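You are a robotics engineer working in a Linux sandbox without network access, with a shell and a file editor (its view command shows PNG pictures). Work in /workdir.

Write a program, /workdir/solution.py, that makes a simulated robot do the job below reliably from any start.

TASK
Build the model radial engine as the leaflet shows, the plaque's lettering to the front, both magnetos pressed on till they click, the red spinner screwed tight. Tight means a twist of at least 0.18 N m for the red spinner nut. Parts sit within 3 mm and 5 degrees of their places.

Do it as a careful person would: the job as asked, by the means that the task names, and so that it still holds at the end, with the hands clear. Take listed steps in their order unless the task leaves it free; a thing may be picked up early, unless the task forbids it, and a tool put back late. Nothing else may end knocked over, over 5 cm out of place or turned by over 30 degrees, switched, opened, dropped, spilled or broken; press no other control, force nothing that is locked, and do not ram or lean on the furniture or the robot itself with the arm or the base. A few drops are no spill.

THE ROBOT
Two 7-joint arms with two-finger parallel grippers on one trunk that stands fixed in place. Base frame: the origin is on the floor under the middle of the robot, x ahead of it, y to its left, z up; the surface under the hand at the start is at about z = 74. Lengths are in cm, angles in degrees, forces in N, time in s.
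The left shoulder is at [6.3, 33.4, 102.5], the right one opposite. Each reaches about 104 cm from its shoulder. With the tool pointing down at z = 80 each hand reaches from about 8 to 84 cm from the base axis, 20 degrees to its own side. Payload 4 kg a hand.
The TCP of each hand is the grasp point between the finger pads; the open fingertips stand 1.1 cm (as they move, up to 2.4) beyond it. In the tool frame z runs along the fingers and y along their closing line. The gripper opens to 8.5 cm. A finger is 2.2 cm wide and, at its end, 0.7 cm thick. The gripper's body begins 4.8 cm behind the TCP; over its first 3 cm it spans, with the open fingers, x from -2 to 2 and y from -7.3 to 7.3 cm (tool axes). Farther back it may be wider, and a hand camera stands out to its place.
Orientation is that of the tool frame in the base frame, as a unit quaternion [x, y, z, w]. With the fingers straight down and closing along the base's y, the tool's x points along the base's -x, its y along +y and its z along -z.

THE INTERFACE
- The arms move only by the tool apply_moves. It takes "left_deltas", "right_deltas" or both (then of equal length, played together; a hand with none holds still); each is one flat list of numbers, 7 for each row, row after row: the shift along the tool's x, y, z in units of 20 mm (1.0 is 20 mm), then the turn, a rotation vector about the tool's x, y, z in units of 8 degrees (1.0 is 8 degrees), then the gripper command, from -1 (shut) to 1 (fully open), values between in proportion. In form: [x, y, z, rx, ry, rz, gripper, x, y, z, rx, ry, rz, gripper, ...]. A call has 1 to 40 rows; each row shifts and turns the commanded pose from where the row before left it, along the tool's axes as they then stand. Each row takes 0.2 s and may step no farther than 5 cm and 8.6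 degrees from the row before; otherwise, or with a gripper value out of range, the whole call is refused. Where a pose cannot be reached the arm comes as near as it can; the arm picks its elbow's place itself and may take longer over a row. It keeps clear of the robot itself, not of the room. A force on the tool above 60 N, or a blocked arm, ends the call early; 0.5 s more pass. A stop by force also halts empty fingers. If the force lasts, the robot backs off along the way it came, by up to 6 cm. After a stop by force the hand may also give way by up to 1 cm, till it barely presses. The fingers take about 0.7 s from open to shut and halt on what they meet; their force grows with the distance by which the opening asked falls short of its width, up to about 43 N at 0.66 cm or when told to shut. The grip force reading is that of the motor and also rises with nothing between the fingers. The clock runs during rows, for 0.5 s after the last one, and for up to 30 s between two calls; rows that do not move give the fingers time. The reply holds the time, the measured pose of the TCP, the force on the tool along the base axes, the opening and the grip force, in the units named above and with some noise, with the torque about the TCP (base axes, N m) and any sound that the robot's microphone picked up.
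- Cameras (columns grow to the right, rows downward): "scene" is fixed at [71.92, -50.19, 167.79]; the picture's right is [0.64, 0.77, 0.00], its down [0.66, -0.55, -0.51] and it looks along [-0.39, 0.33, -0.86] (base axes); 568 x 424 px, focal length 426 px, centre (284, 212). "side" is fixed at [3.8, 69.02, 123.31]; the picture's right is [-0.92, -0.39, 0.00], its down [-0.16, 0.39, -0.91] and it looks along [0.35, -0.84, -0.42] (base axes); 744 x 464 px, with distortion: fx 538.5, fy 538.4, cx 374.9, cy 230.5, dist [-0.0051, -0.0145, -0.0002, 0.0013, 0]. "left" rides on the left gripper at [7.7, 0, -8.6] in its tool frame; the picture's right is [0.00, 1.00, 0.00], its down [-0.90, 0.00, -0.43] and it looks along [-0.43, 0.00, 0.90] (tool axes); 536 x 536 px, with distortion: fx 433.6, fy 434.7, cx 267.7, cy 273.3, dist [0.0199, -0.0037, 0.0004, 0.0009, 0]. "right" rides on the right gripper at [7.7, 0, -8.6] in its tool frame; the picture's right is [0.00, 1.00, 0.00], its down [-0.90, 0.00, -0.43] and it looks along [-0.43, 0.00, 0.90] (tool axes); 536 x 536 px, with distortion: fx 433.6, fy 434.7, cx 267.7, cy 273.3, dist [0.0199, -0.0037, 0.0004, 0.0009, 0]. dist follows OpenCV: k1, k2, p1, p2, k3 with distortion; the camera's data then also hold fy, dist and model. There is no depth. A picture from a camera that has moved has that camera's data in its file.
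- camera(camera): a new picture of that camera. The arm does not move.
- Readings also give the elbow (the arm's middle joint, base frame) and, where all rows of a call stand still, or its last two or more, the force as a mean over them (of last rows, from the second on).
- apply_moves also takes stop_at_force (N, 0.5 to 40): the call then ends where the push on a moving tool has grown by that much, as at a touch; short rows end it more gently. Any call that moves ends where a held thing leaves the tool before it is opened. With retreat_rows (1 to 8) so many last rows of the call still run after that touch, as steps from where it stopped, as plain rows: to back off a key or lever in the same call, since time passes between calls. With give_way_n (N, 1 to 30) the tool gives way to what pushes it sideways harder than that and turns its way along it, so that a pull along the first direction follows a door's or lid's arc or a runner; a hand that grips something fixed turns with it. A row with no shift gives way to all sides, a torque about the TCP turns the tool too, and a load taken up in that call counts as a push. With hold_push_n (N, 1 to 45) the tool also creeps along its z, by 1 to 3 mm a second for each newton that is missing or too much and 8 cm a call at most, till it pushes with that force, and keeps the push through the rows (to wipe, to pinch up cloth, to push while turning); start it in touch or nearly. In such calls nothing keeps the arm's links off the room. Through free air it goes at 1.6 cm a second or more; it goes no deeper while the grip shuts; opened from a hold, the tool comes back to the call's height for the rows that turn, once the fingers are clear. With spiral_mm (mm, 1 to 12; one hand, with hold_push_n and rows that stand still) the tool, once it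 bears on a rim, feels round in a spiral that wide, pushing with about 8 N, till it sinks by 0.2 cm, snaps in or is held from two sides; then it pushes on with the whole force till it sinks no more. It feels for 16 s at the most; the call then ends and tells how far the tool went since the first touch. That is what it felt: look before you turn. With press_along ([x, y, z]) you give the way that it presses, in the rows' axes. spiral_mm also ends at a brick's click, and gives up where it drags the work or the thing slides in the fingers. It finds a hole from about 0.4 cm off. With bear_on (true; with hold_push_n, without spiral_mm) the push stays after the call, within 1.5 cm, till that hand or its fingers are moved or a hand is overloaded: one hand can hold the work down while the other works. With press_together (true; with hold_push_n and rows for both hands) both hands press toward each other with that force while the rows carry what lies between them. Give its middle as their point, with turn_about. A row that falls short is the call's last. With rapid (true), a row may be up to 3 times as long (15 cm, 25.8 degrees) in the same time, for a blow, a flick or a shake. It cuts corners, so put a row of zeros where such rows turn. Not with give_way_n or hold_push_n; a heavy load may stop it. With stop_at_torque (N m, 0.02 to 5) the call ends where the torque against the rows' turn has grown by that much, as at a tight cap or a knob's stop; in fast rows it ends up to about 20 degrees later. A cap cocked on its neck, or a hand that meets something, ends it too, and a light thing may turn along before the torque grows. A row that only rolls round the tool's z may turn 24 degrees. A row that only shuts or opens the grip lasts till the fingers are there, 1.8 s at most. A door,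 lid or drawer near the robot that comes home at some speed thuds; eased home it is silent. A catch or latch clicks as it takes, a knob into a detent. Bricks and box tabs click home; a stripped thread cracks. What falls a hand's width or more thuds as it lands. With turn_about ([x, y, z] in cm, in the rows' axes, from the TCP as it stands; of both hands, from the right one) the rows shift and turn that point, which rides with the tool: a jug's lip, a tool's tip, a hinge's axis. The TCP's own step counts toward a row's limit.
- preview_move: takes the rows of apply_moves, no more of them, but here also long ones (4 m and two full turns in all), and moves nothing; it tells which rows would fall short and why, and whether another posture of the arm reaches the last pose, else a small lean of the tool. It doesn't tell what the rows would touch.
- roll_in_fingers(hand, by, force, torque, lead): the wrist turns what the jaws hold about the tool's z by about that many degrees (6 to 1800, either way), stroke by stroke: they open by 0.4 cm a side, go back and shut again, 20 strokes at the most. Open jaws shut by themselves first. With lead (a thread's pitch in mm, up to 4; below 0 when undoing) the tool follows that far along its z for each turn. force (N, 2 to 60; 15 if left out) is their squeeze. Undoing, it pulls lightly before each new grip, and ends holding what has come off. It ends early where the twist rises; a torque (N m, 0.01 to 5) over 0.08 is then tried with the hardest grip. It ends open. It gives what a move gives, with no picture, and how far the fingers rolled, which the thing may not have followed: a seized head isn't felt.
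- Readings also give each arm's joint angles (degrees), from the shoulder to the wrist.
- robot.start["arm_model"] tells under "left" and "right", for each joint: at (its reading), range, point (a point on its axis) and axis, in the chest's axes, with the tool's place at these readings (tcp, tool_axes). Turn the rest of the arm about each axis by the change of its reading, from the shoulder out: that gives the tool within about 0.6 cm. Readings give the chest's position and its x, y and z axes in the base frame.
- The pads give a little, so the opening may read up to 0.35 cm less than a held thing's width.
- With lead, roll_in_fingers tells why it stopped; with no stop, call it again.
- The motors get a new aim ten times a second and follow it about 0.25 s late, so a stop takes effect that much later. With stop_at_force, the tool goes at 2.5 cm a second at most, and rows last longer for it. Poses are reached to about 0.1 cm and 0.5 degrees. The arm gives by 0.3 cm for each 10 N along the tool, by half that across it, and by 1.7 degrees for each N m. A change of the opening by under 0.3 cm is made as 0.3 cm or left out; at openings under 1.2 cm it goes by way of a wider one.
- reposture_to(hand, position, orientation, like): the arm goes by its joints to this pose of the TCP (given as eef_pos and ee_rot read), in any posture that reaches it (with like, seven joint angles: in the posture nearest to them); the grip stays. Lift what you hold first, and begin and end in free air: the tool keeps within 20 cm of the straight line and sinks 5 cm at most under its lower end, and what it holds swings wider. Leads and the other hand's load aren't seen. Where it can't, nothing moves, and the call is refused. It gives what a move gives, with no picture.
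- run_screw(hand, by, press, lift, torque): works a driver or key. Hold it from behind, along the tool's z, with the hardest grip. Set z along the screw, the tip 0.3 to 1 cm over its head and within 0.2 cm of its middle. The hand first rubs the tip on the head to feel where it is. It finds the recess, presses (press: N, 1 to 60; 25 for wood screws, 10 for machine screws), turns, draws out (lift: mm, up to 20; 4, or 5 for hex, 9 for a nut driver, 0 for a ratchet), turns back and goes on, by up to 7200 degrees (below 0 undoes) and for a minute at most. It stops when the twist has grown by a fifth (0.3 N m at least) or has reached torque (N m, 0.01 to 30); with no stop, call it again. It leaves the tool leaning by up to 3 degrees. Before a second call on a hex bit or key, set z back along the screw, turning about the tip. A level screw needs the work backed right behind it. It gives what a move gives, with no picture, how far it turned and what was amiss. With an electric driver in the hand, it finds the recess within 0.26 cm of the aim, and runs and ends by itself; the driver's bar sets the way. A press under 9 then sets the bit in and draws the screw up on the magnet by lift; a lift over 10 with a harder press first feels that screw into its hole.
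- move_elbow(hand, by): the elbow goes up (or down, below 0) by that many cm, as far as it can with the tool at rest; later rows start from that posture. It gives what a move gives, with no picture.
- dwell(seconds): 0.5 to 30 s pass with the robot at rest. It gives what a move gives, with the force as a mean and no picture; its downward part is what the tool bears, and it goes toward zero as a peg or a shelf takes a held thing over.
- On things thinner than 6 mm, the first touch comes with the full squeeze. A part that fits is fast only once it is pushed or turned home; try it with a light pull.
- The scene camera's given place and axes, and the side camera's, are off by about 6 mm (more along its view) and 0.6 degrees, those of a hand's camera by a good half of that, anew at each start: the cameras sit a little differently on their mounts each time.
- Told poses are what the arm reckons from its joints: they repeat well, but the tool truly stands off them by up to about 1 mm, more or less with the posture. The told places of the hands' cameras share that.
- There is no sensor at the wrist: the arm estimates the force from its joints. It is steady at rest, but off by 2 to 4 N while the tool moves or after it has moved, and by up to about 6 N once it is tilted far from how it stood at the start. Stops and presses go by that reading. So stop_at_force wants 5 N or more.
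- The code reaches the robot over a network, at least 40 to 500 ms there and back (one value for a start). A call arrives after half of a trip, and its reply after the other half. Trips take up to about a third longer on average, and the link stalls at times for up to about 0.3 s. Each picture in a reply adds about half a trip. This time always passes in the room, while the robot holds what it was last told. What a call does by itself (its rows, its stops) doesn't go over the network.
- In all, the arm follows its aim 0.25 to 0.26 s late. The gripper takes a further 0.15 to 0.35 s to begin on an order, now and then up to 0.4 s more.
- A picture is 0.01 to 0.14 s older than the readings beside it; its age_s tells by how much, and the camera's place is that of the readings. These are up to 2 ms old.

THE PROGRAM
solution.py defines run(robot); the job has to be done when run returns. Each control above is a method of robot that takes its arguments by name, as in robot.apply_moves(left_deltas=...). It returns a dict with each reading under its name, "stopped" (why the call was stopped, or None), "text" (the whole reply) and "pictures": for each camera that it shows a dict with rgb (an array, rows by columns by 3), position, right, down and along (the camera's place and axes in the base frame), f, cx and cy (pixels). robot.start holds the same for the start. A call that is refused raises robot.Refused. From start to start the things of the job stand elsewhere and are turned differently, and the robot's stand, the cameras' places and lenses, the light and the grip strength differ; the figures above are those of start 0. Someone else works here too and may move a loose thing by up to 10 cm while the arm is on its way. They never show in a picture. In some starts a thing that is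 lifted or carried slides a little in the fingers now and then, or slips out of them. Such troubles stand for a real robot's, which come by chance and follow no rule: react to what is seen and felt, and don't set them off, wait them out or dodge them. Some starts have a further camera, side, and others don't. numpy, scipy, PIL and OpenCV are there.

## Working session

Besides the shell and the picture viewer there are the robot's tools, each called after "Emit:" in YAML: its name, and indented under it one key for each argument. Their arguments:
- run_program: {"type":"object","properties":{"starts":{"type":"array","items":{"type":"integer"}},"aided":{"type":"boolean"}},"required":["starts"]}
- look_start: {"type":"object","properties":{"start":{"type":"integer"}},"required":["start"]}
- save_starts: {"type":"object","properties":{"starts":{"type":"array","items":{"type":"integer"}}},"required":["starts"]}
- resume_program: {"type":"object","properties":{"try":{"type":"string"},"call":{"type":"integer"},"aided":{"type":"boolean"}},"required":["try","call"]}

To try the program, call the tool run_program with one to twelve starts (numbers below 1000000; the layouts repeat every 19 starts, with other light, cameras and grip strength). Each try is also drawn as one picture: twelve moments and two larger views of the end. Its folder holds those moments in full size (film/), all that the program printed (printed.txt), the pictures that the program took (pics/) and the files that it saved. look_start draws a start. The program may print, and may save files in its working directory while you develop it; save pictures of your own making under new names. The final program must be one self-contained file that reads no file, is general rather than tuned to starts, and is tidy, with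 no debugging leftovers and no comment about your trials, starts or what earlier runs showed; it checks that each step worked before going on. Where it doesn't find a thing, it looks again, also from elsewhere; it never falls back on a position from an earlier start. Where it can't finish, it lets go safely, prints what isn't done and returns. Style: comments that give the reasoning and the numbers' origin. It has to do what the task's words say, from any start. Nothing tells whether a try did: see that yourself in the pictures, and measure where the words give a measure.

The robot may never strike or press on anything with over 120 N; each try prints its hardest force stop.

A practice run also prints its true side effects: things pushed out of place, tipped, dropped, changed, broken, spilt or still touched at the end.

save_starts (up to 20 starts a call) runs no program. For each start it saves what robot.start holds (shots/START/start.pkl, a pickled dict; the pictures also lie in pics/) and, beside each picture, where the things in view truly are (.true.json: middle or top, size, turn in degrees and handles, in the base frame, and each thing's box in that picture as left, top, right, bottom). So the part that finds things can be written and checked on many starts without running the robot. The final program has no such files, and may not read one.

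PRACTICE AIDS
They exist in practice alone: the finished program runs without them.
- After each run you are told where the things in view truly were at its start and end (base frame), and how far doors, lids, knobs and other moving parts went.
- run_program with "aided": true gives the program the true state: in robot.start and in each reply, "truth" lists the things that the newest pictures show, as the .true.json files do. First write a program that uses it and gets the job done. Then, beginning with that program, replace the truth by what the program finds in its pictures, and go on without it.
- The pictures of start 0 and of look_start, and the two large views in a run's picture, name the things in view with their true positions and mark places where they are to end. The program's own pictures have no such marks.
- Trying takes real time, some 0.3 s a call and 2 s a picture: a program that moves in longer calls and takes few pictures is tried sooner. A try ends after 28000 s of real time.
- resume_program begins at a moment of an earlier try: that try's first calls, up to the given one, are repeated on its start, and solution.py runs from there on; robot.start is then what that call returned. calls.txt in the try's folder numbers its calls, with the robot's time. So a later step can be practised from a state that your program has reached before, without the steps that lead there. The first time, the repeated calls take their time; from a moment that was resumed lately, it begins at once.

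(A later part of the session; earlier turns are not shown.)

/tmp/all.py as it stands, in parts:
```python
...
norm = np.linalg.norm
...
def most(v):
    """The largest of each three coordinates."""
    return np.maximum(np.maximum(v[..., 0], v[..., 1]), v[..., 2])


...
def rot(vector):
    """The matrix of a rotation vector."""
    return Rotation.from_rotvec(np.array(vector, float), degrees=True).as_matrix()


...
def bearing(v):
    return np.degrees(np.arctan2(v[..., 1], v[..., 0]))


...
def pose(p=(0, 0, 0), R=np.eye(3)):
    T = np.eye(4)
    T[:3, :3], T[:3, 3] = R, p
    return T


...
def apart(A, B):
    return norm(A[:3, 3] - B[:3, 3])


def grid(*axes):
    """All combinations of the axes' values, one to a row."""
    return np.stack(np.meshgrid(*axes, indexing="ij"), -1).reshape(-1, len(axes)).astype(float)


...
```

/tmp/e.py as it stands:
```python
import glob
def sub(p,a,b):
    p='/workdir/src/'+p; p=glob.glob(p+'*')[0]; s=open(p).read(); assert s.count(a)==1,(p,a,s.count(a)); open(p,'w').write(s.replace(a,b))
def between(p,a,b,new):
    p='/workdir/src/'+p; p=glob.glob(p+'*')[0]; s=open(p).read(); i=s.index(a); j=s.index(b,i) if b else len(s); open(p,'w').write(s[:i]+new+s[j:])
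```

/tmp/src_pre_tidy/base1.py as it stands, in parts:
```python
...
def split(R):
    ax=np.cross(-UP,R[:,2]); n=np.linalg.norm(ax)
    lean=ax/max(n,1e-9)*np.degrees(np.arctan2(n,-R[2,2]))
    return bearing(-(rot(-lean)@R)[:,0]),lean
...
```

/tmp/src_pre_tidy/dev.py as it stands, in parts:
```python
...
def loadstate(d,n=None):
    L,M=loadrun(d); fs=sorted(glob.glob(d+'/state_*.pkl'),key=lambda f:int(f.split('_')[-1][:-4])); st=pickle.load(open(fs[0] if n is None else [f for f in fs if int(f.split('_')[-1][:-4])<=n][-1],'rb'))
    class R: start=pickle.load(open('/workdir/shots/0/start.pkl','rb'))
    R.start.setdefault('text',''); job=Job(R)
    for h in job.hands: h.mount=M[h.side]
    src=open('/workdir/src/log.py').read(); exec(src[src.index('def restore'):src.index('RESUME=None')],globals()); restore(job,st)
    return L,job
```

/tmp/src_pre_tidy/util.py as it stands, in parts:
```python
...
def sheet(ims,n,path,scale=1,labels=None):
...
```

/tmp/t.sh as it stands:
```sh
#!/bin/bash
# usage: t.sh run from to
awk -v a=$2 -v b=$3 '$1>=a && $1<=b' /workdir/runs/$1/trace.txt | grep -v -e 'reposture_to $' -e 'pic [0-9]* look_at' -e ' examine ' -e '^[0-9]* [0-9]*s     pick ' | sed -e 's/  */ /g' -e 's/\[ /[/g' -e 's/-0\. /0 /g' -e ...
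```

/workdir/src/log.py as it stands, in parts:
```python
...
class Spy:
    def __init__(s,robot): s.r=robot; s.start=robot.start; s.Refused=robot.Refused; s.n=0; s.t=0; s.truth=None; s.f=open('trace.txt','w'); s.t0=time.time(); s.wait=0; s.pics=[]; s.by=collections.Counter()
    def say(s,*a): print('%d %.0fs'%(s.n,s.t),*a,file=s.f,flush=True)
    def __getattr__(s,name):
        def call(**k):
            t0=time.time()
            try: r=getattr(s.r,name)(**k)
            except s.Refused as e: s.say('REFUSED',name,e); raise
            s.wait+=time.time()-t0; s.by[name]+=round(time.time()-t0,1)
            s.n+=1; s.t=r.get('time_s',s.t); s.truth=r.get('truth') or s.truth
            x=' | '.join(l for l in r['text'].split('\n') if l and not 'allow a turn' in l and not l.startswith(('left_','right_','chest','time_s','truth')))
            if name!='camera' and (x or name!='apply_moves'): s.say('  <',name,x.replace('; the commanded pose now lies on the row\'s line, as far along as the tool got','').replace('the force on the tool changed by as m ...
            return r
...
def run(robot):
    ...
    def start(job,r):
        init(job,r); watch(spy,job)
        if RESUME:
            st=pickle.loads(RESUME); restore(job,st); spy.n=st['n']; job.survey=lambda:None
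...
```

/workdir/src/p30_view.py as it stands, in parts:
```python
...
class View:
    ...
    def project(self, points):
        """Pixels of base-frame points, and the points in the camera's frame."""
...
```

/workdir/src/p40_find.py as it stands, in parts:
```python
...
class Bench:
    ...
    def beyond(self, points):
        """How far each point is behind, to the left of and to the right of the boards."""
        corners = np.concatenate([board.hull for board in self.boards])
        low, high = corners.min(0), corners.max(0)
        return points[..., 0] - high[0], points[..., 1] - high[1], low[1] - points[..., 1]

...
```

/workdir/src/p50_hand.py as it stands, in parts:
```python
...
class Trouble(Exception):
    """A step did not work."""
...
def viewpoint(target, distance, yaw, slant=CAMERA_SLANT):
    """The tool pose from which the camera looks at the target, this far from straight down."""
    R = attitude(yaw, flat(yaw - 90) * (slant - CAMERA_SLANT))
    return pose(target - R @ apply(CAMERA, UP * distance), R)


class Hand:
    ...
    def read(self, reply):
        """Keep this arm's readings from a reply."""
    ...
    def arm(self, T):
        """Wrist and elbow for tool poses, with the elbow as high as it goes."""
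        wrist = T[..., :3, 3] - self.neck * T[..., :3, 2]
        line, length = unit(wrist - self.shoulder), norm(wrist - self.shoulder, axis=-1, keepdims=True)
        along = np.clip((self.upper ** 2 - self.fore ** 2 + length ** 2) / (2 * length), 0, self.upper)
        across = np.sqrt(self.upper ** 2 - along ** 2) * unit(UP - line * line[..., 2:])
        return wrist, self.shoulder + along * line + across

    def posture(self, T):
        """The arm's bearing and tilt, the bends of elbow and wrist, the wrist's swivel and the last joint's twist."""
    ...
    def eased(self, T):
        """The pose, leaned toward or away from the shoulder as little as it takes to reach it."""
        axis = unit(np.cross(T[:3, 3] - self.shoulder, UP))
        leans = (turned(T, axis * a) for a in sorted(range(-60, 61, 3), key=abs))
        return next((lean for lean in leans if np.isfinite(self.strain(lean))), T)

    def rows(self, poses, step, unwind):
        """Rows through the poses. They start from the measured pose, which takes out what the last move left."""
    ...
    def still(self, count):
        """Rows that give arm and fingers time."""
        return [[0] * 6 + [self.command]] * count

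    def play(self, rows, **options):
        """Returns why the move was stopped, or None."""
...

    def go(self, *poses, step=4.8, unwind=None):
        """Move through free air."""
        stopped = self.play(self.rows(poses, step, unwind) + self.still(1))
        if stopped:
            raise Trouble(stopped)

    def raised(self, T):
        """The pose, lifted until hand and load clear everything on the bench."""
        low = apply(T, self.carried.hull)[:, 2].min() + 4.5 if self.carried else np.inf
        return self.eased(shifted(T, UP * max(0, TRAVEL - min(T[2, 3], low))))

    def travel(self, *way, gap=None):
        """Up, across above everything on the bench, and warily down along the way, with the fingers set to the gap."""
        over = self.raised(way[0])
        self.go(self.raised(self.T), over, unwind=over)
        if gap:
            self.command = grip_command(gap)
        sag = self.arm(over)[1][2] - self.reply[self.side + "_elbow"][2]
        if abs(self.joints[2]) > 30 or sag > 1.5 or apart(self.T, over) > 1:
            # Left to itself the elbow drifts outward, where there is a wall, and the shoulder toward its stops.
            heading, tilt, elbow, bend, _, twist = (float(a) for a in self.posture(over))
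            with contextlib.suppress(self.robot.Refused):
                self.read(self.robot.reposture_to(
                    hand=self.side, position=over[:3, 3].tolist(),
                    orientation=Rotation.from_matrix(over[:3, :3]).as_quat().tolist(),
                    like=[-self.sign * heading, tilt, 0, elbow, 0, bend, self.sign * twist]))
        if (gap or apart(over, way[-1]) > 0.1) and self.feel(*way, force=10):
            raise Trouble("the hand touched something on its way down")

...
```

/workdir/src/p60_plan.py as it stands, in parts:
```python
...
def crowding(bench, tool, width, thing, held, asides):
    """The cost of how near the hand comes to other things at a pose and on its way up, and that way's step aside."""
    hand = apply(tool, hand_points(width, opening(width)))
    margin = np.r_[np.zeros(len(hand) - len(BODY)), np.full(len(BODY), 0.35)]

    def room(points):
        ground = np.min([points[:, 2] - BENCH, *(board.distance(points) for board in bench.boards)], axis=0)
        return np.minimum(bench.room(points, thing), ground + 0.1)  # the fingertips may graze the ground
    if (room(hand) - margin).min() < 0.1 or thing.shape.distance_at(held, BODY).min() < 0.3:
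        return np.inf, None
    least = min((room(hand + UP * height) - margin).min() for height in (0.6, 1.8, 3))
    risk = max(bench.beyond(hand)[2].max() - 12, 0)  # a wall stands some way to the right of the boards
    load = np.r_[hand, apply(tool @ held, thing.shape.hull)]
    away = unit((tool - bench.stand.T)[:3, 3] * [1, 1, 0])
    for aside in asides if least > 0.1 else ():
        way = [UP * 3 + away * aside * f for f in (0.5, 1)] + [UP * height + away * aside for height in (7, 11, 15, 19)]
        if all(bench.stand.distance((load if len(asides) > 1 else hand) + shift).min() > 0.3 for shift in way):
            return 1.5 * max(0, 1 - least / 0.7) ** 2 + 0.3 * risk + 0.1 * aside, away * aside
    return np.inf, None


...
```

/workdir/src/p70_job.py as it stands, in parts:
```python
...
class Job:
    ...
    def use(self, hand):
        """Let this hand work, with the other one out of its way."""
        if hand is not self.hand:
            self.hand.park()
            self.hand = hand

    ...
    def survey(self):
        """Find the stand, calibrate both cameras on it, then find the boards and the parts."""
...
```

View /workdir/runs/027_start1910/film.png

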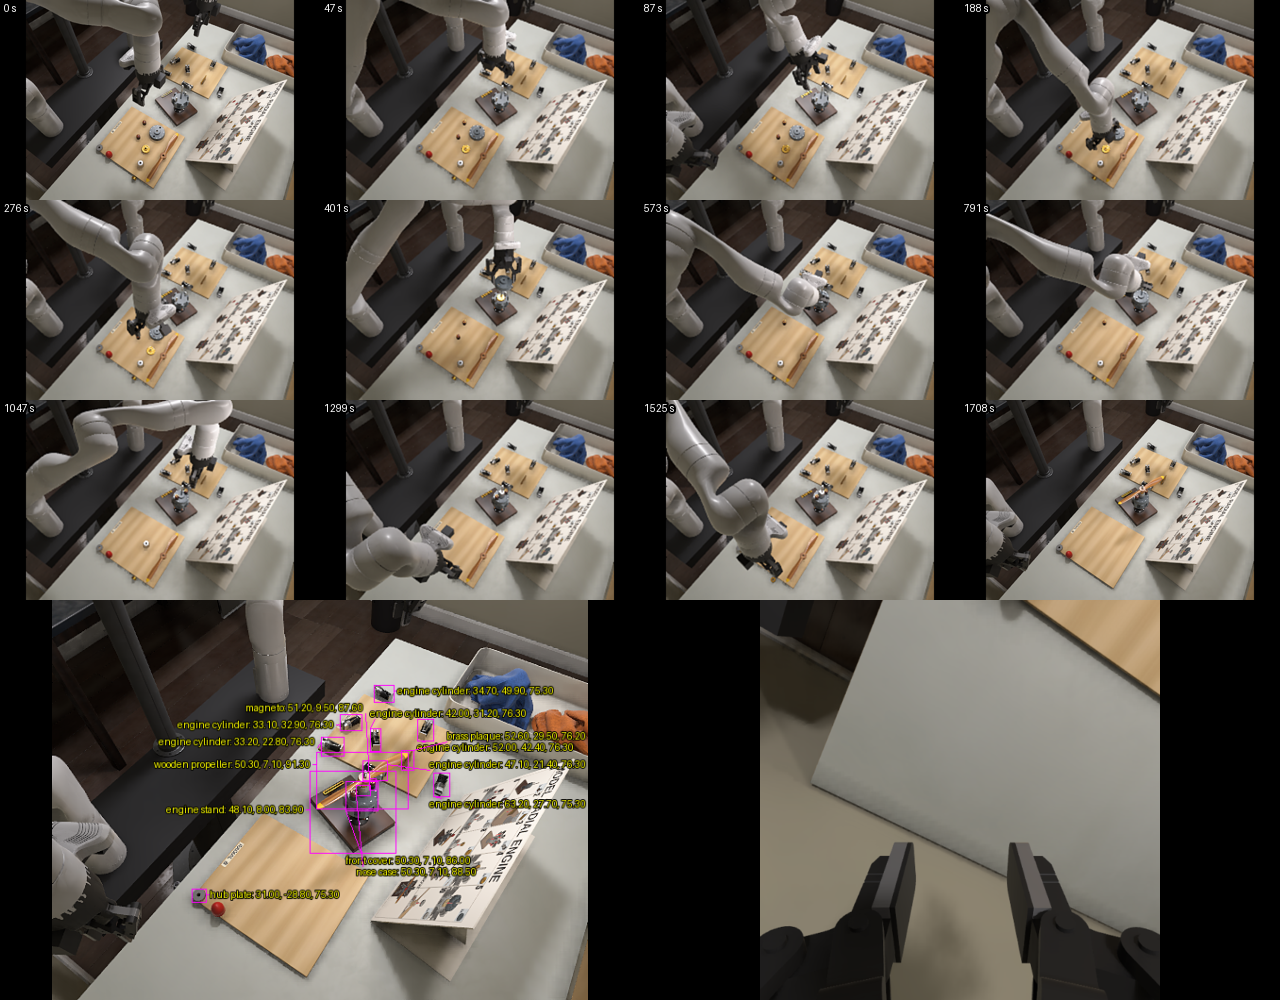

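```bash
cd /workdir; grep -l -e 'leant' -e 'hardest press' -e blocked runs/*/trace.txt runs/*/printed.txt; grep -h -e 'leant' runs/*/trace.txt | cut -c1-200; cat > /tmp/a8.py <<'E'
exec(open('/workdir/src/dev.py').read())
L,job=loadstate('/workdir/runs/027_start1910',477); b=job.bench; h=job.hands[1]
print(h.shoulder,[t.T[:3,3] for t in b.boards],b.front)
for l in L:
    if 461<=l['n']<=490: T=np.array(l['T']); print(l['n'],l['tag'],T[:3,3],np.array(h.posture(T)).round(),h.arm(T)[1])
h.T=np.array([l for l in L if l['n']==471][0]['T']); h.joints=[0]*6+[h.sign*h.posture(h.T)[-1]]
goal=np.array([l for l in L if l['n']==490][0]['T']); over=h.raised(goal)
T=h.T
for i,r in enumerate(h.rows([h.raised(h.T),over],4.8,over)):
    T=T@pose(np.array(r[:3])*2,rot(np.array(r[3:6])*8)); print(i+1,T[:3,3],np.array(h.posture(T)).round(),h.arm(T)[1])
print(job.robot.start['arm_model']['right'])
E
OMP_NUM_THREADS=1 python3 /tmp/a8.py
```

```text
runs/027_start1910/trace.txt
runs/006_start24/printed.txt
runs/027_start1910/printed.txt
472 1164s   < apply_moves the right upper arm leant on something, up to 62 N | hardest press of base, trunk or arm so far: 59 N | stops so far: 1 | stopped in row 14 (right hand): the arm was blocked 
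[  6.   -33.   102.49] [array([44.73 , 33.955, 74.008]), array([ 44.749, -17.223,  74.005])] 24.5
461 check_seated/fit_on [50.38  7.06 92.87] [ 42.  44.  62.  73.   0. -11.] [ 27.739 -13.322 132.676]
465 look_at/examine [ 50.81 -31.43  83.38] [  2.  34. 103.  43.   0. 126.] [ 29.457 -32.149 137.419]
467 look_at/examine [ 51.57 -31.2   83.67] [  2.  34. 102.  44.   0.  37.] [ 29.691 -31.982 137.256]
469 look_at/examine [ 51.28 -30.63  83.47] [  3.  34. 102.  43.   0. -53.] [ 29.646 -31.819 137.282]
471 look_at/examine [ 50.69 -30.74  83.67] [   3.   34.  103.   43.    0. -143.] [ 29.248 -31.866 137.55 ]
477 overview/check_stand [ 54.82   7.55 100.41] [  40.   50.   38.   93.    0. -149.] [ 30.694 -12.579 129.77 ]
480 look_at/examine [ 50.66 -30.82  83.39] [   3.   34.  104.   43.    0. -145.] [ 29.358 -31.819 137.476]
482 look_at/examine [ 51.38 -30.55  83.49] [  3.  34. 102.  44.   0. -55.] [ 29.79  -31.803 137.183]
484 look_at/examine [ 51.58 -31.26  83.49] [  2.  35. 102.  44.   0.  35.] [ 29.853 -32.089 137.148]
486 look_at/examine [ 50.93 -31.42  83.5 ] [  2.  34. 103.  43.   0. 124.] [ 29.5   -32.159 137.39 ]
490 pick/g [ 51.07 -32.35  79.99] [ -14.   41.  103.   45.   31. -126.] [ 32.91  -39.604 134.164]
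1 [ 50.69  -30.74   87.853] [   3.   30.  101.   50.    0. -143.] [ 26.744 -31.988 139.091]
2 [ 50.69  -30.74   92.035] [   3.   26.   97.   57.    0. -143.] [ 24.505 -32.097 140.275]
3 [ 50.69  -30.74   96.217] [   3.   23.   93.   64.    0. -143.] [ 22.606 -32.19  141.15 ]
4 [ 50.69 -30.74 100.4 ] [   3.   21.   88.   71.    0. -143.] [ 21.102 -32.263 141.763]
5 [ 50.728 -30.901 100.4  ] [   1.   21.   88.   71.    2. -140.] [ 21.088 -32.718 141.774]
6 [ 50.766 -31.062 100.4  ] [  -1.   21.   88.   71.    5. -136.] [ 21.111 -33.171 141.766]
7 [ 50.804 -31.223 100.4  ] [  -2.   21.   89.   71.    7. -133.] [ 21.169 -33.627 141.739]
8 [ 50.842 -31.384 100.4  ] [  -4.   21.   89.   71.    9. -130.] [ 21.264 -34.086 141.692]
9 [ 50.88  -31.545 100.4  ] [  -6.   22.   89.   71.   12. -127.] [ 21.393 -34.552 141.626]
10 [ 50.918 -31.706 100.4  ] [  -7.   22.   89.   71.   14. -123.] [ 21.557 -35.027 141.54 ]
11 [ 50.956 -31.867 100.4  ] [  -9.   22.   89.   72.   16. -120.] [ 21.752 -35.513 141.433]
12 [ 50.994 -32.028 100.4  ] [ -11.   23.   89.   73.   18. -117.] [ 21.978 -36.012 141.305]
13 [ 51.032 -32.189 100.4  ] [ -12.   23.   89.   73.   20. -113.] [ 22.233 -36.525 141.156]
14 [ 51.07 -32.35 100.4 ] [ -14.   24.   88.   74.   22. -110.] [ 22.515 -37.053 140.984]
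{'at': [-49.22, 27.35, -82.18, 82.09, 27.11, 93.38, 149.8], 'range': [[-175.0, 175.0], [-126.0, 126.0], [-175.0, 175.0], [2.0, 145.0], [-175.0, 175.0], [-117.0, 117.0], [-175.0, 175.0]], 'point': [[6.0, -33.0, -12.84], [5.59, -33.35, 0.0], [11.42, -41.09, 18.69], [17.44, -47.92, 37.66], [35.11, -36.97, 39.21], [44.24, -31.63, 39.85], [44.25, -31.6, 23.1]], 'axis': [[0.0, 0.0, 1.0], [0.7572, 0.6532, 0.0], [-0.3001, 0.3479, -0.8882], [-0.4718, 0.7551, 0.4552], [-0.8625, -0.5025, -0.0603], [-0.5034, 0.864, 0.0003], [-0.001, -0.0009, 1.0]], 'slides': [False, False, False, False, False, False, False], 'tcp': [44.26, -31.59, 8.9], 'tool_axes': [[-1.0, -0.0004, -0.001], [-0.0004, 1.0, 0.0009], [0.001, 0.0009, -1.0]]}
```

```bash
cd /workdir; cat > /tmp/ed.py <<'E'
exec(open('/tmp/e.py').read())
sub('log',"""            x=' | '.join""","""            if name!='camera' and s.job:
                h=s.job.hands['right' in (k.get('hand') or ' '.join(k))]; T=pose(r[h.side+'_eef_pos'],Rotation.from_quat(r[h.side+'_ee_rot']).as_matrix())
                print(s.n,h.side,name[:6],'/'.join(sys._getframe(i).f_code.co_name for i in (2,3,4)),len(k.get(h.side+'_deltas',()))//7,*T[:3,3].round(1),*r[h.side+'_joint angles'],*r[h.side+'_elbow'],*h.arm(T)[1].round(1),round(float(h.posture(T)[-1])),file=s.e,flush=True)
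            x=' | '.join""")
sub('log',"s.truth=None;","s.truth=None; s.job=None; s.e=open('elbow.txt','w');")
sub('log',"init(job,r); watch","init(job,r); spy.job=job; watch")
sub('log',"not 'allow a turn' in l and","not 'allow a turn' in l and not 'so far' in l and")
E
python3 /tmp/ed.py; cat > src/exp6.py <<'E'
def build(self):
    self.survey()
    h=self.hands[1]; self.use(h)
    m=np.array([51.1,-22,75.])
    def tool(tw,d=30): return h.eased(viewpoint(m,d,bearing(m-h.shoulder)+180-tw))
    h.travel(tool(0))
    for tw in (-30,-60,-90,-110,-130,-145): h.go(tool(tw))
    for i in range(3): h.play(h.still(10))
    h.read(self.robot.move_elbow(hand='right',by=20))
    h.go(tool(-145,33)); h.go(tool(-145,36)); h.go(tool(-100,36)); h.go(tool(-50,36)); h.go(tool(0,36))
    for tw in (30,60,90,110,130,145): h.go(tool(tw))
    for i in range(3): h.play(h.still(10))
Job.build=build
E
./build.sh "src/log.py src/exp6.py"
```

```text
(no output)
```

Emit:
run_program:
  starts: [1918]
  aided: true

```text
start 1918: the program ran to its end; ended at 230 s after 96 calls; force stops 0; side effects: none; picture: runs/028_start1918/film.png
truly, at the start (base frame, cm): engine stand middle [46.3, -11.9, 83.9], turned -89.0 degrees; engine cylinder middle [34.7, 11.1, 76.3], turned 121.0 degrees; engine cylinder middle [45.1, 7.0, 76.3], turned 175.0 degrees; engine cylinder middle [34.6, 4.3, 76.3], turned -1.0 degrees; engine cylinder middle [44.9, 22.5, 76.3], turned -86.0 degrees; engine cylinder middle [38.5, 21.8, 76.3], turned -85.0 degrees; engine cylinder middle [47.3, 0.0, 76.2], turned 96.0 degrees; engine cylinder middle [52.1, 17.3, 76.3], turned -118.0 degrees; brass plaque middle [52.2, 8.1, 76.2], turned -91.0 degrees; cam gear middle [48.3, -38.5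, 75.6], turned -90.0 degrees; front cover middle [48.3, -29.5, 76.3], turned -90.0 degrees; nose case middle [48.3, -45.8, 76.0], turned -90.0 degrees; thrust collar middle [37.0, -30.4, 75.4], turned 90.0 degrees; wooden propeller middle [56.3, -37.0, 75.6], turned -90.0 degrees; hub plate middle [36.9, -24.3, 75.3], turned 129.0 degrees; magneto middle [41.7, -27.1, 76.0], turned -125.0 degrees
truly, at the end (base frame, cm): engine stand middle [46.3, -11.9, 83.9], turned -89.0 degrees; engine cylinder middle [34.7, 11.1, 76.3], turned 121.0 degrees; engine cylinder middle [45.1, 7.0, 76.3], turned 175.0 degrees; engine cylinder middle [34.6, 4.3, 76.3], turned -1.0 degrees; engine cylinder middle [44.9, 22.5, 76.3], turned -86.0 degrees; engine cylinder middle [38.5, 21.8, 76.3], turned -85.0 degrees; engine cylinder middle [47.3, 0.0, 76.2], turned 96.0 degrees; engine cylinder middle [52.1, 17.3, 76.3], turned -118.0 degrees; brass plaque middle [52.2, 8.1, 76.2], turned -91.0 degrees; cam gear middle [48.3, -38.5, 75.6], turned -90.0 degrees; front cover middle [48.3, -29.5, 76.3], turned -90.0 degrees; nose case middle [48.3, -45.8, 76.0], turned -90.0 degrees; thrust collar middle [37.0, -30.4, 75.4], turned 90.0 degrees; wooden propeller middle [56.3, -37.0, 75.6], turned -90.0 degrees; hub plate middle [36.9, -24.3, 75.3], turned 129.0 degrees; magneto middle [41.7, -27.1, 76.0], turned -125.0 degrees
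94 The engine is built.
```

```bash
cd /workdir; cat > /tmp/el.py <<'E'
import sys,numpy as np
for l in open('/workdir/runs/%s/elbow.txt'%sys.argv[1]):
    w=l.split(); v=np.array(w[5:],float); d=v[10:13]-v[13:16]
    if np.linalg.norm(d)>=float(sys.argv[2]) or int(w[0])>=int(sys.argv[3]): print(w[0],w[1][0],w[2][:3],w[3][:22],w[4],'p',*v[:3].round().astype(int),'q',*v[3:10].round().astype(int),'el',*v[10:13].round().astype(int),'d',*d.round().astype(int),'tw',w[-1])
E
python3 /tmp/el.py 028_start1918 0 66
```

```text
1 r app play/go/travel 10 p 38 -44 106 q -82 25 -89 97 25 83 110 el 7 -50 141 d -2 -16 -4 tw -139
2 r rep travel/g/park 0 p 38 -44 106 q -21 5 -2 98 0 77 139 el 9 -35 144 d 0 -1 0 tw -139
3 l app play/go/travel 10 p 34 39 107 q -24 11 -3 92 -7 95 159 el 13 37 144 d 0 1 0 tw 159
5 l app play/go/travel 6 p 52 33 109 q -7 23 -9 70 1 90 142 el 22 36 141 d 0 2 0 tw 145
7 l app play/go/travel 7 p 50 10 109 q 17 29 -17 62 6 94 139 el 25 28 139 d 2 3 0 tw 145
9 l app play/go/travel 6 p 34 12 107 q 13 22 -25 81 -2 97 150 el 21 30 142 d 3 4 0 tw 158
11 l app play/go/travel 13 p 38 44 106 q -19 4 1 99 0 77 140 el 9 34 144 d 0 0 0 tw 139
12 r app play/go/travel 7 p 34 -39 107 q -23 11 -3 93 -7 95 158 el 13 -37 144 d 0 -1 0 tw -159
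14 r app play/go/travel 6 p 52 -33 109 q -5 23 -6 70 0 90 143 el 22 -35 141 d 0 -2 0 tw -145
16 r app play/go/travel 7 p 50 -10 109 q 16 28 -17 62 6 93 140 el 25 -28 140 d 2 -3 0 tw -145
18 r app play/go/travel 6 p 34 -12 107 q 14 22 -22 80 -2 98 150 el 21 -30 142 d 3 -4 0 tw -157
20 r app play/go/travel 7 p 45 -7 100 q 22 22 -19 89 10 67 134 el 21 -28 142 d 3 -3 0 tw -141
21 r app play/feel/g 5 p 45 -7 99 q 22 23 -19 90 12 65 133 el 21 -27 141 d 3 -3 0 tw -140
23 r app play/go/travel 16 p 45 -10 100 q 24 16 -1 96 -9 61 56 el 17 -29 143 d 0 -1 0 tw -56
24 r app play/feel/g 6 p 45 -10 98 q 23 18 -1 98 -9 58 57 el 18 -28 142 d 0 -1 0 tw -57
26 r app play/go/travel 16 p 45 -15 100 q 50 7 13 113 24 44 -60 el 10 -29 144 d 0 0 0 tw 63
27 r app play/feel/g 9 p 45 -15 97 q 50 10 14 118 26 37 -64 el 11 -28 144 d -1 1 0 tw 68
29 r app play/go/travel 16 p 52 -15 100 q 39 29 28 78 -13 76 -104 el 22 -20 139 d -2 5 -1 tw 115
30 r app play/feel/g 4 p 52 -15 99 q 39 30 28 80 -13 74 -103 el 23 -20 139 d -2 5 -1 tw 115
32 r app play/go/travel 28 p 38 -44 106 q -11 4 9 99 0 77 140 el 9 -34 144 d 0 0 0 tw -139
33 l app play/go/travel 13 p 46 -7 100 q 33 37 -26 66 19 77 138 el 27 20 136 d 5 4 -1 tw 150
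34 l app play/feel/g 5 p 46 -7 99 q 32 37 -26 70 19 73 138 el 27 20 136 d 5 4 -1 tw 149
36 l app play/go/travel 16 p 53 -12 100 q 37 47 -7 45 -3 83 55 el 31 15 131 d 1 2 0 tw 57
37 l app play/feel/g 5 p 53 -12 98 q 37 47 -7 48 -3 79 55 el 31 15 131 d 1 2 0 tw 57
39 l app play/go/travel 16 p 45 -15 100 q 75 33 25 77 6 54 -47 el 13 11 138 d -4 -3 -1 tw -60
40 l app play/feel/g 8 p 45 -15 97 q 75 35 24 80 5 49 -48 el 13 10 137 d -4 -3 -1 tw -62
42 l app play/go/travel 16 p 46 -8 100 q 63 40 37 61 -22 85 -105 el 19 9 134 d -5 -6 -1 tw -120
43 l rep travel/g/calibrate 0 p 46 -8 100 q 46 38 1 60 0 83 -119 el 24 15 136 d 0 0 0 tw -120
44 l app play/feel/g 4 p 46 -8 99 q 46 38 1 62 0 80 -119 el 24 14 135 d 0 0 0 tw -120
46 l app play/go/travel 26 p 38 44 106 q -57 7 -41 98 4 76 135 el 8 37 144 d -1 3 0 tw 140
47 l rep travel/g/park 0 p 38 44 106 q -20 4 0 98 0 77 139 el 9 35 144 d 0 0 0 tw 139
48 r app play/go/travel 5 p 40 -32 100 q -1 7 -2 107 0 66 138 el 11 -34 144 d 0 -1 0 tw -138
49 r app play/feel/g 11 p 40 -33 96 q -1 11 -2 113 0 57 139 el 14 -34 144 d 0 -1 0 tw -139
51 r app play/go/look_at 12 p 49 -32 96 q 13 22 16 97 -7 62 55 el 22 -30 141 d 0 3 0 tw -48
53 r app play/go/look_at 12 p 50 -41 96 q 16 26 39 96 -18 65 -13 el 24 -29 140 d 2 8 -1 tw 30
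55 r app play/go/look_at 12 p 41 -42 96 q 37 21 69 111 -22 62 -90 el 19 -24 141 d 4 11 -2 tw 116
57 r app play/go/travel 32 p 38 -44 106 q 10 4 32 99 -2 77 142 el 10 -33 144 d 0 1 0 tw -139
58 r rep travel/g/park 0 p 38 -44 106 q -16 4 4 99 0 77 140 el 9 -34 144 d 0 0 0 tw -139
59 l app play/go/travel 9 p 38 12 100 q 12 15 -26 99 7 68 132 el 16 31 143 d 3 4 0 tw 139
60 l app play/feel/g 11 p 38 12 96 q 13 18 -26 105 9 59 130 el 18 31 143 d 3 4 0 tw 139
62 l app play/go/look_at 12 p 45 6 96 q 32 27 -4 88 2 65 46 el 23 23 140 d 1 1 0 tw 48
64 l app play/go/look_at 12 p 51 14 96 q 34 29 17 86 -9 66 -22 el 23 22 139 d -1 -3 0 tw -30
66 l app play/go/look_at 12 p 44 19 96 q 50 20 41 104 -15 61 -101 el 16 22 142 d -2 -7 -1 tw -117
68 l app play/go/travel 28 p 38 44 106 q 6 4 28 99 -2 77 142 el 10 33 144 d 0 -1 0 tw 139
69 r app play/go/travel 15 p 56 -21 100 q 20 30 12 74 -6 77 5 el 26 -26 139 d 0 2 0 tw 0
70 r app play/feel/g 15 p 56 -21 93 q 20 33 11 82 -6 65 6 el 28 -26 138 d 0 2 0 tw 0
71 r app play/go/build 5 p 55 -18 94 q 19 32 5 83 -3 64 30 el 28 -26 138 d 0 0 0 tw -27
72 r app play/go/build 5 p 53 -17 94 q 17 30 -3 87 2 63 53 el 27 -27 139 d 1 -1 0 tw -55
73 r app play/go/build 5 p 50 -17 93 q 12 28 -11 92 6 61 78 el 25 -29 140 d 1 -3 0 tw -83
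74 r app play/go/build 4 p 48 -18 94 q 8 26 -17 95 8 60 96 el 24 -31 140 d 2 -4 0 tw -104
75 r app play/go/build 4 p 47 -19 93 q 3 25 -22 98 11 58 115 el 24 -32 141 d 2 -5 0 tw -125
76 r app play/go/build 3 p 46 -20 94 q -1 25 -26 100 12 59 129 el 23 -34 141 d 2 -6 -1 tw -140
77 r app play/build/run 10 p 46 -20 94 q -1 25 -26 100 12 59 128 el 23 -34 141 d 2 -6 -1 tw -140
78 r app play/build/run 10 p 46 -20 94 q -1 25 -26 100 12 59 128 el 23 -34 141 d 2 -6 -1 tw -140
79 r app play/build/run 10 p 46 -20 94 q -1 25 -26 100 12 59 128 el 23 -34 141 d 2 -6 -1 tw -140
80 r mov build/run/run 0 p 46 -20 94 q 15 22 -3 100 2 58 139 el 22 -29 141 d 0 -1 0 tw -140
81 r app play/go/build 2 p 45 -20 96 q 15 19 -4 100 1 61 139 el 19 -30 142 d 0 -1 0 tw -141
82 r app play/go/build 2 p 44 -19 99 q 16 16 -4 98 1 66 137 el 18 -30 143 d 0 -1 0 tw -138
83 r app play/go/build 7 p 48 -15 99 q 27 23 5 89 -2 68 92 el 21 -26 141 d 0 0 0 tw -90
84 r app play/go/build 7 p 55 -15 99 q 29 31 15 75 -8 75 50 el 26 -23 138 d -1 3 0 tw -43
85 r app play/go/build 7 p 59 -20 99 q 28 36 28 70 -16 78 12 el 28 -22 136 d -1 6 -1 tw 0
86 r app play/go/build 5 p 56 -24 93 q 32 35 36 84 -21 67 -9 el 27 -21 137 d -1 8 -1 tw 27
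87 r app play/go/build 5 p 55 -26 94 q 34 35 43 88 -25 68 -33 el 27 -20 137 d -1 10 -2 tw 55
88 r app play/go/build 5 p 52 -27 94 q 40 34 52 94 -29 67 -57 el 25 -18 137 d 0 12 -3 tw 83
89 r app play/go/build 4 p 50 -27 94 q 44 34 58 97 -31 67 -74 el 24 -17 137 d 0 14 -3 tw 104
90 r app play/go/build 4 p 49 -27 93 q 50 34 64 101 -33 66 -92 el 22 -15 137 d 0 15 -4 tw 125
91 r app play/go/build 3 p 48 -26 93 q 54 36 70 102 -36 69 -105 el 22 -13 136 d 0 17 -5 tw 141
92 r app play/build/run 10 p 48 -26 93 q 54 36 70 102 -36 69 -105 el 22 -13 136 d 0 17 -5 tw 141
93 r app play/build/run 10 p 48 -26 93 q 54 36 70 102 -36 69 -105 el 22 -13 136 d 0 17 -5 tw 141
94 r app play/build/run 10 p 48 -26 94 q 54 36 70 102 -36 69 -105 el 22 -13 136 d 0 17 -5 tw 141
95 r app play/go/travel 33 p 38 -44 106 q 12 4 34 100 -3 77 143 el 10 -33 144 d 1 1 0 tw -140
96 r rep travel/g/park 0 p 38 -44 106 q -12 4 8 99 -1 77 140 el 9 -34 144 d 0 0 0 tw -139
```

```bash
cd /workdir; cat > /tmp/a9.py <<'E'
exec(open('/workdir/src/dev.py').read())
L,job=loadstate('/workdir/runs/027_start1910',477); b=job.bench; h=job.hands[1]
ims=[]
for l in [L[4],L[5],L[0]]:
    v=l['view']; im=v.rgb.copy(); s=-1 if l['side']=='right' else 1
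    for y in (50,60,70):
        for z,c in ((0,(0,255,0)),(74,(255,0,0))):
            uv=v.project(grid(np.arange(-30,130,4),[s*y],[z]))[0]
            for p in uv:
                if abs(p).max()<600: cv2.circle(im,tuple(p.astype(int)),1,c,-1)
    ims.append(im)
for f in glob.glob('/workdir/runs/027_start1910/pics/000_s*.png'): ims.append(cv2.resize(cv2.imread(f)[:,:,::-1],(536,536)))
sheet(ims,3,'/workdir/v/a.png')
for d in sorted(glob.glob('/workdir/runs/02[0-7]_*')):
    try: L,job=loadstate(d)
    except Exception: continue
    print(int(d.split('start')[-1])%19, round(min(t.T[1,3] for t in job.bench.boards)), job.bench.front,end=' | ')
E
OMP_NUM_THREADS=1 python3 /tmp/a9.py
```

```text
10 -17 25.0 | 16 -37 20.0 | 9 -33 39.5 | 7 -32 29.5 | 11 -17 29.5 | 12 -32 30.0 | 13 -37 24.75 | 18 -37 24.75 | 17 -27 29.5 | 3 -27 34.5 | 0 -36 19.75 | 1 -28 19.75 | 2 -18 20.25 | 4 -37 34.25 | 5 -19 30.0 | 6 -32 24.5 | 0 -36 19.75 | 4 -37 34.5 | 9 -33 39.5 | 11 -17 29.5 | 14 -22 39.75 | 18 -37 24.75 | 3 -27 35.0 | 4 -37 34.5 | 7 -32 30.0 | 12 -32 29.75 | 14 -22 39.75 | 18 -37 24.75 | 0 -36 19.75 | 8 -32 20.0 | 10 -17 24.5 | 13 -37 25.0 | 15 -22 25.0 | 17 -27 29.75 | 
```

View /workdir/v/a.png

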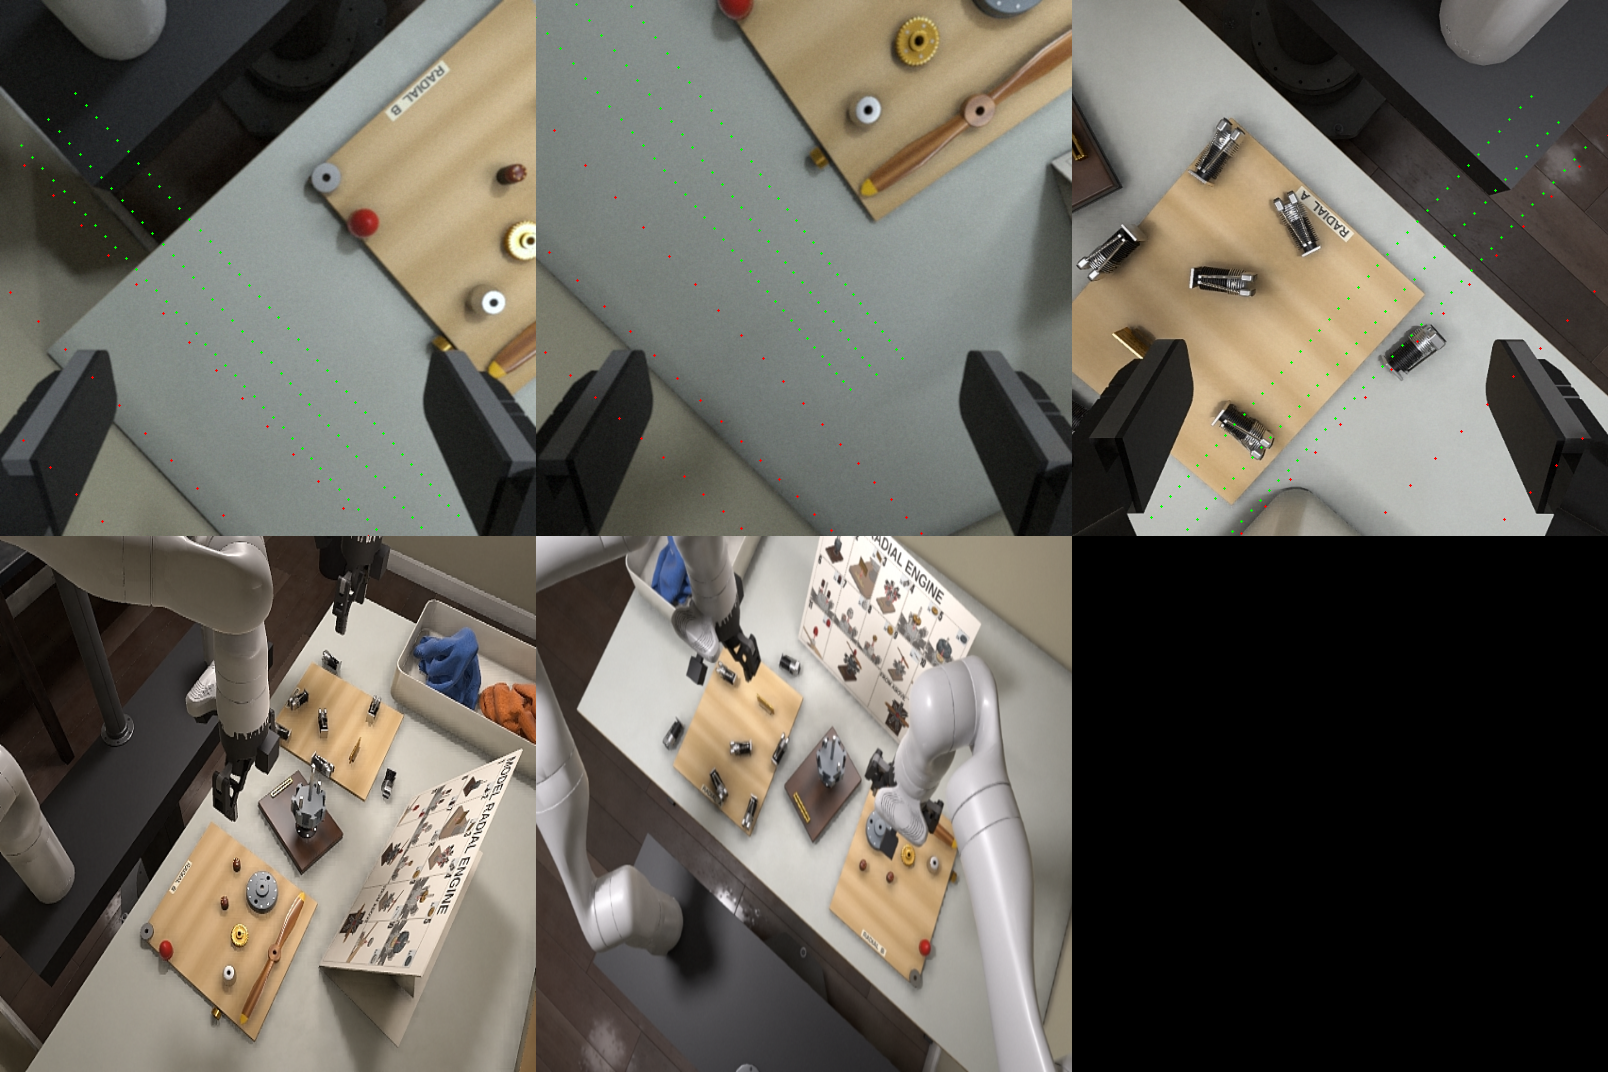

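```bash
cd /workdir; cat > /tmp/ed.py <<'E'
exec(open('/tmp/e.py').read())
between('p50','    def go(self','    def raised','''    def elbow_drift(self):
        """Where the elbow is, from its highest place."""
        return self.reply[self.side + "_elbow"] - self.arm(self.T)[1]

    def go(self, *poses, step=4.8, unwind=None):
        """Move through free air, in legs of about a quarter turn at most."""
        rows = self.rows(poses, step, unwind) + self.still(1)
        for leg in np.array_split(rows, len(rows) // 13 + 1):
            # The elbow swings aside by 0.09 cm for each degree that the hand turns, and at 20 cm it may meet a wall.
            outward = self.sign * self.elbow_drift()[1]
            if outward > max(2, 11 - 0.09 * self.sign * 8 * leg[:, 5].sum()):
                with contextlib.suppress(self.robot.Refused):
                    self.read(self.robot.move_elbow(hand=self.side, by=20))
            stopped = self.play(leg)
            if stopped:
                raise Trouble(stopped)

''')
sub('p50','''        sag = self.arm(over)[1][2] - self.reply[self.side + "_elbow"][2]
        if abs(self.joints[2]) > 30 or sag > 1.5 or apart(self.T, over) > 1:
            # Left to itself the elbow drifts outward, where there is a wall, and the shoulder toward its stops.
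''','''        if abs(self.joints[2]) > 30 or norm(self.elbow_drift()) > 9 or apart(self.T, over) > 1:
            # The plans count on the elbow being up; left to itself, the shoulder drifts toward its stops.
''')
sub('p60','''    risk = max(bench.beyond(hand)[2].max() - 12, 0)  # a wall stands some way to the right of the boards
''','''    risk = max(bench.beyond(hand)[2].max() - 12, 0)  # a wall stands some 30 cm to the right of the boards
''')
sub('p60','''    for aside in asides if least > 0.1 else ():''','''    for aside in asides if least > 0.1 and risk < 11 else ():''')
E
python3 /tmp/ed.py; grep -n '.\{121,\}' src/p*.py; sed -n 79,81p runs/028_start1918/calls.txt;  /tmp/t.sh 027_start1910 165 400 130 | grep -v -e 'so far' -e ' pic ' -e fitted -e 'stopped in row' -e 'lower False' | awk 'NR<48 || /plan|PRINT|identify/' 
```

```text
79 193.1 s apply_moves
80 194.7 s move_elbow
81 195.7 s apply_moves
167 PRINT magneto: INJECTED release
170 feel recover False left [0.01 -0.02 -0.05] F [0.2 -0.2 -2.4] gap 3.4
182 found cylinder 0.25 0.12 0.15 0.13 0.09 ; magneto 0.36 0.13 0.14
182 STEP magneto real 845 wait 564
182 plan magneto [46.34 -16.63 75.84] tilt 86 right c3.3 w1.8 lean -39>47 held [-0.89 0 3.12] seat [0. 2.57]
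192 identify 0.30/314 [0.03 0.03 -0.07] tilt 85 h -0.10
192 plan magneto [46.38 -16.59 75.78] tilt 85 right c3.0 w1.8 lean -37>47 held [-0.89 0 3. ] seat [0. 2.57]
198 feel pick False left [0.03 0.01 -0.01] F [1.9 -0.2 -2.1] gap 2.55
203 best 0.27/51 [-0.31 0 0.26 0 0.01 0.01]
203 best 0.32/51 [0.69 0 0.64 0 34.37 0.02]
203 slid [0.1 0 0.06] [0. 9.18 0.02]
206 best 0.38/61 [-0.25 0 0.31 0 0 -0.01]
206 best 0.30/51 [0.66 0 0.47 0 29.39 0.01]
206 slid [0. 0 0.] [0 0 0.]
208 feel lower True left [0.06 -0.04 1.04] F [0.7 0.1 -0.8] gap 1.81
210 best 0.40/61 [-0.25 0 0.31 0 0 0 ]
210 best 0.31/51 [0.66 0 0.46 0 29.49 0.01]
210 slid [0. 0 0.] [0 0 0.]
212 feel lower True left [0 -0.04 0.77] F [0.3 0.4 -2.1] gap 1.78
215 feel lower True left [0.02 -0.03 0.88] F [1.6 -0.8 -2.5] gap 1.78
217 best 0.38/60 [-0.25 0 0.31 0 0. 0 ]
217 best 0.30/50 [0.66 0 0.46 0 29.53 0.02]
217 slid [0. 0 0.] [0 0 0.]
219 feel lower True left [0.01 0.07 0.75] F [1.1 -1.8 -1.6] gap 1.78
222 feel lower True left [0.04 0 0.89] F [1.5 0.1 -2.4] gap 1.78
224 best 0.37/60 [-0.25 0 0.31 0 0.01 -0.01]
224 best 0.30/50 [0.66 0 0.46 0 29.51 0.01]
224 slid [0. 0 0.] [0 0 0.]
226 feel lower True left [0.08 0.03 0.78] F [1.9 -0.9 -2.8] gap 1.78
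229 feel lower True left [0.06 0.03 0.86] F [0.5 0.1 -0.6] gap 1.78
232 best 0.39/60 [-0.26 0 0.31 0 0.01 0 ]
232 best 0.33/50 [0.66 0 0.46 0 29.47 0.02]
232 slid [-0.01 0 0. ] [0 0 0.]
235 best 0.39/60 [-0.24 0 0.32 0 0 -0.01]
235 best 0.31/50 [0.67 0 0.47 0 29.3 0.02]
235 slid [0.01 0 0.01] [0 0 0.]
237 feel lower True left [-0.01 -0.01 0.73] F [0.6 -1.5 -0.5] gap 1.78
240 feel lower True left [0.05 0.06 0.82] F [1.2 0.3 -1.8] gap 1.78
242 best 0.39/60 [-0.25 0 0.31 0 0 -0.01]
242 best 0.31/50 [0.67 0 0.46 0 29.46 0.01]
242 slid [0. 0 0.] [0 0 0.]
244 feel lower True left [-0.05 -0.01 0.75] F [1.6 0 -0.9] gap 1.78
247 feel lower True left [-0.01 -0.04 0.87] F [0.1 0 -1.7] gap 1.78
249 best 0.34/60 [-0.25 0 0.31 0.01 0 0.04]
249 best 0.27/50 [0.67 0 0.46 0 29.56 0 ]
249 slid [0. 0 0.] [0 0 0.]
251 feel lower True left [0.04 -0.01 0.72] F [1.8 -0.9 -3. ] gap 1.78
345 PRINT magneto: it does not go in
357 plan magneto [32.49 -8.01 76.26] tilt 0 right c1.4 w1.8 lean 0>0 held [0.7 0 2.83] seat [0. 2.57]
362 identify 0.59/180 [-0.23 0.32 -0.24] tilt 1 h -0.00
362 plan magneto [32.26 -7.69 76. ] tilt 0 right c1.4 w1.8 lean 0>0 held [0.7 0 2.83] seat [0. 2.57]
380 plan magneto [40.63 -8.58 76.01] tilt 0 left c1.6 w1.8 lean -11>-12 held [0.25 0 3.11] seat [0. -2.57]
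386 identify 0.66/181 [-0.03 0.14 -0.05] tilt 0 h -0.06
386 plan magneto [40.6 -8.45 75.96] tilt 0 left c1.6 w1.8 lean -11>-12 held [0.25 0 3.11] seat [0. -2.57]
```

```bash
cd /workdir; /tmp/t.sh 027_start1910 510 672 130 | grep -v -e 'so far' -e ' pic ' -e fitted -e 'stopped in row' -e 'lower False' | awk 'NR<30 || /plan|PRINT|identify/' 
```

```text
510 STEP thrust collar real 1878 wait 1558
510 plan thrust collar [51.07 -30.89 75.04] tilt 88 right c6.5 w2.0 lean 22>-65 held [1.2 0 2.53] seat [0. 0.]
519 identify 0.31/347 [-0.01 0.34 -0.05] tilt 85 h -0.06
519 plan thrust collar [51.06 -30.55 74.99] tilt 85 right c6.1 w2.0 lean 19>-65 held [1.2 0 2.53] seat [0. 0.]
524 feel pick False left [0.01 0.05 0.06] F [0.2 -0.8 -2. ] gap 2.85
529 best 0.16/66 [0.39 0 0.18 0 -0.01 -0.01]
529 best 0.29/66 [0.16 0 -0.25 0 13.56 -0.02]
529 slid [-0.13 0 -0.06] [0 -8.52 -0.02]
532 best 0.35/46 [0.31 0 0.2 0 0.01 -0.02]
532 best 0.40/66 [0.43 0 -0.46 0.03 25.89 -0.07]
532 slid [-0.03 0 -0.02] [0. 0 -0.]
534 feel lower True left [0.01 0.04 1.11] F [2. 0 -0.9] gap 1.96
536 best 0.42/46 [0.33 0 0.21 0 0.01 -0.03]
536 best 0.41/66 [0.45 0 -0.42 0.02 25.71 -0.06]
536 slid [-0.01 0 -0.01] [0. 0 -0.]
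538 feel lower True left [-0.07 0.02 1.13] F [1.5 1. -2.3] gap 1.96
540 best 0.39/46 [0.33 0 0.21 0 0.01 -0.03]
540 best 0.39/66 [0.45 0 -0.42 0.04 25.76 -0.09]
540 slid [0 0 -0.] [0. 0 -0.]
542 feel lower True left [0.01 0.03 1.12] F [0.4 -0.2 -1.5] gap 1.96
544 best 0.41/46 [0.33 0 0.21 0 0.01 -0.02]
544 best 0.41/66 [0.45 0 -0.42 0.02 25.71 -0.05]
544 slid [0. 0 -0.] [0. 0 -0.]
546 feel lower True left [0 0.1 1.15] F [2.3 -1. -1.6] gap 1.96
549 best 0.25/46 [0.34 0 0.22 0 0 0.01]
549 best 0.34/66 [0.34 0 -0.19 0.01 20.71 -0.05]
549 slid [0.02 0 0.02] [0. 0 -0.]
552 best 0.38/46 [0.32 0 0.2 0 0.01 -0.02]
552 best 0.40/66 [0.44 0 -0.44 0.02 25.8 -0.04]
619 PRINT thrust collar: it does not go in
631 plan thrust collar [51.13 -30.6 75.86] tilt 86 right c6.1 w2.0 lean 20>-65 held [1.2 0 2.53] seat [0. 0.]
640 identify 0.46/483 [-0.06 -1. -1.32] tilt 1 h 0.02
640 plan thrust collar [51.07 -31.6 74.54] tilt 0 right c1.9 w2.0 lean 0>0 held [0.7 0 2.61] seat [0. 0.]
660 plan propeller [56.36 -17.11 75.63] tilt 0 right c1.2 w2.8 lean 0>0 held [0. 0 2.53] seat [0. 0.]
665 identify 0.75/363 [-0.1 0.05 -0.02] tilt 0 h -0.01
665 plan propeller [56.26 -17.06 75.61] tilt 0 right c1.2 w2.8 lean 0>0 held [0. 0 2.53] seat [0. 0.]
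```

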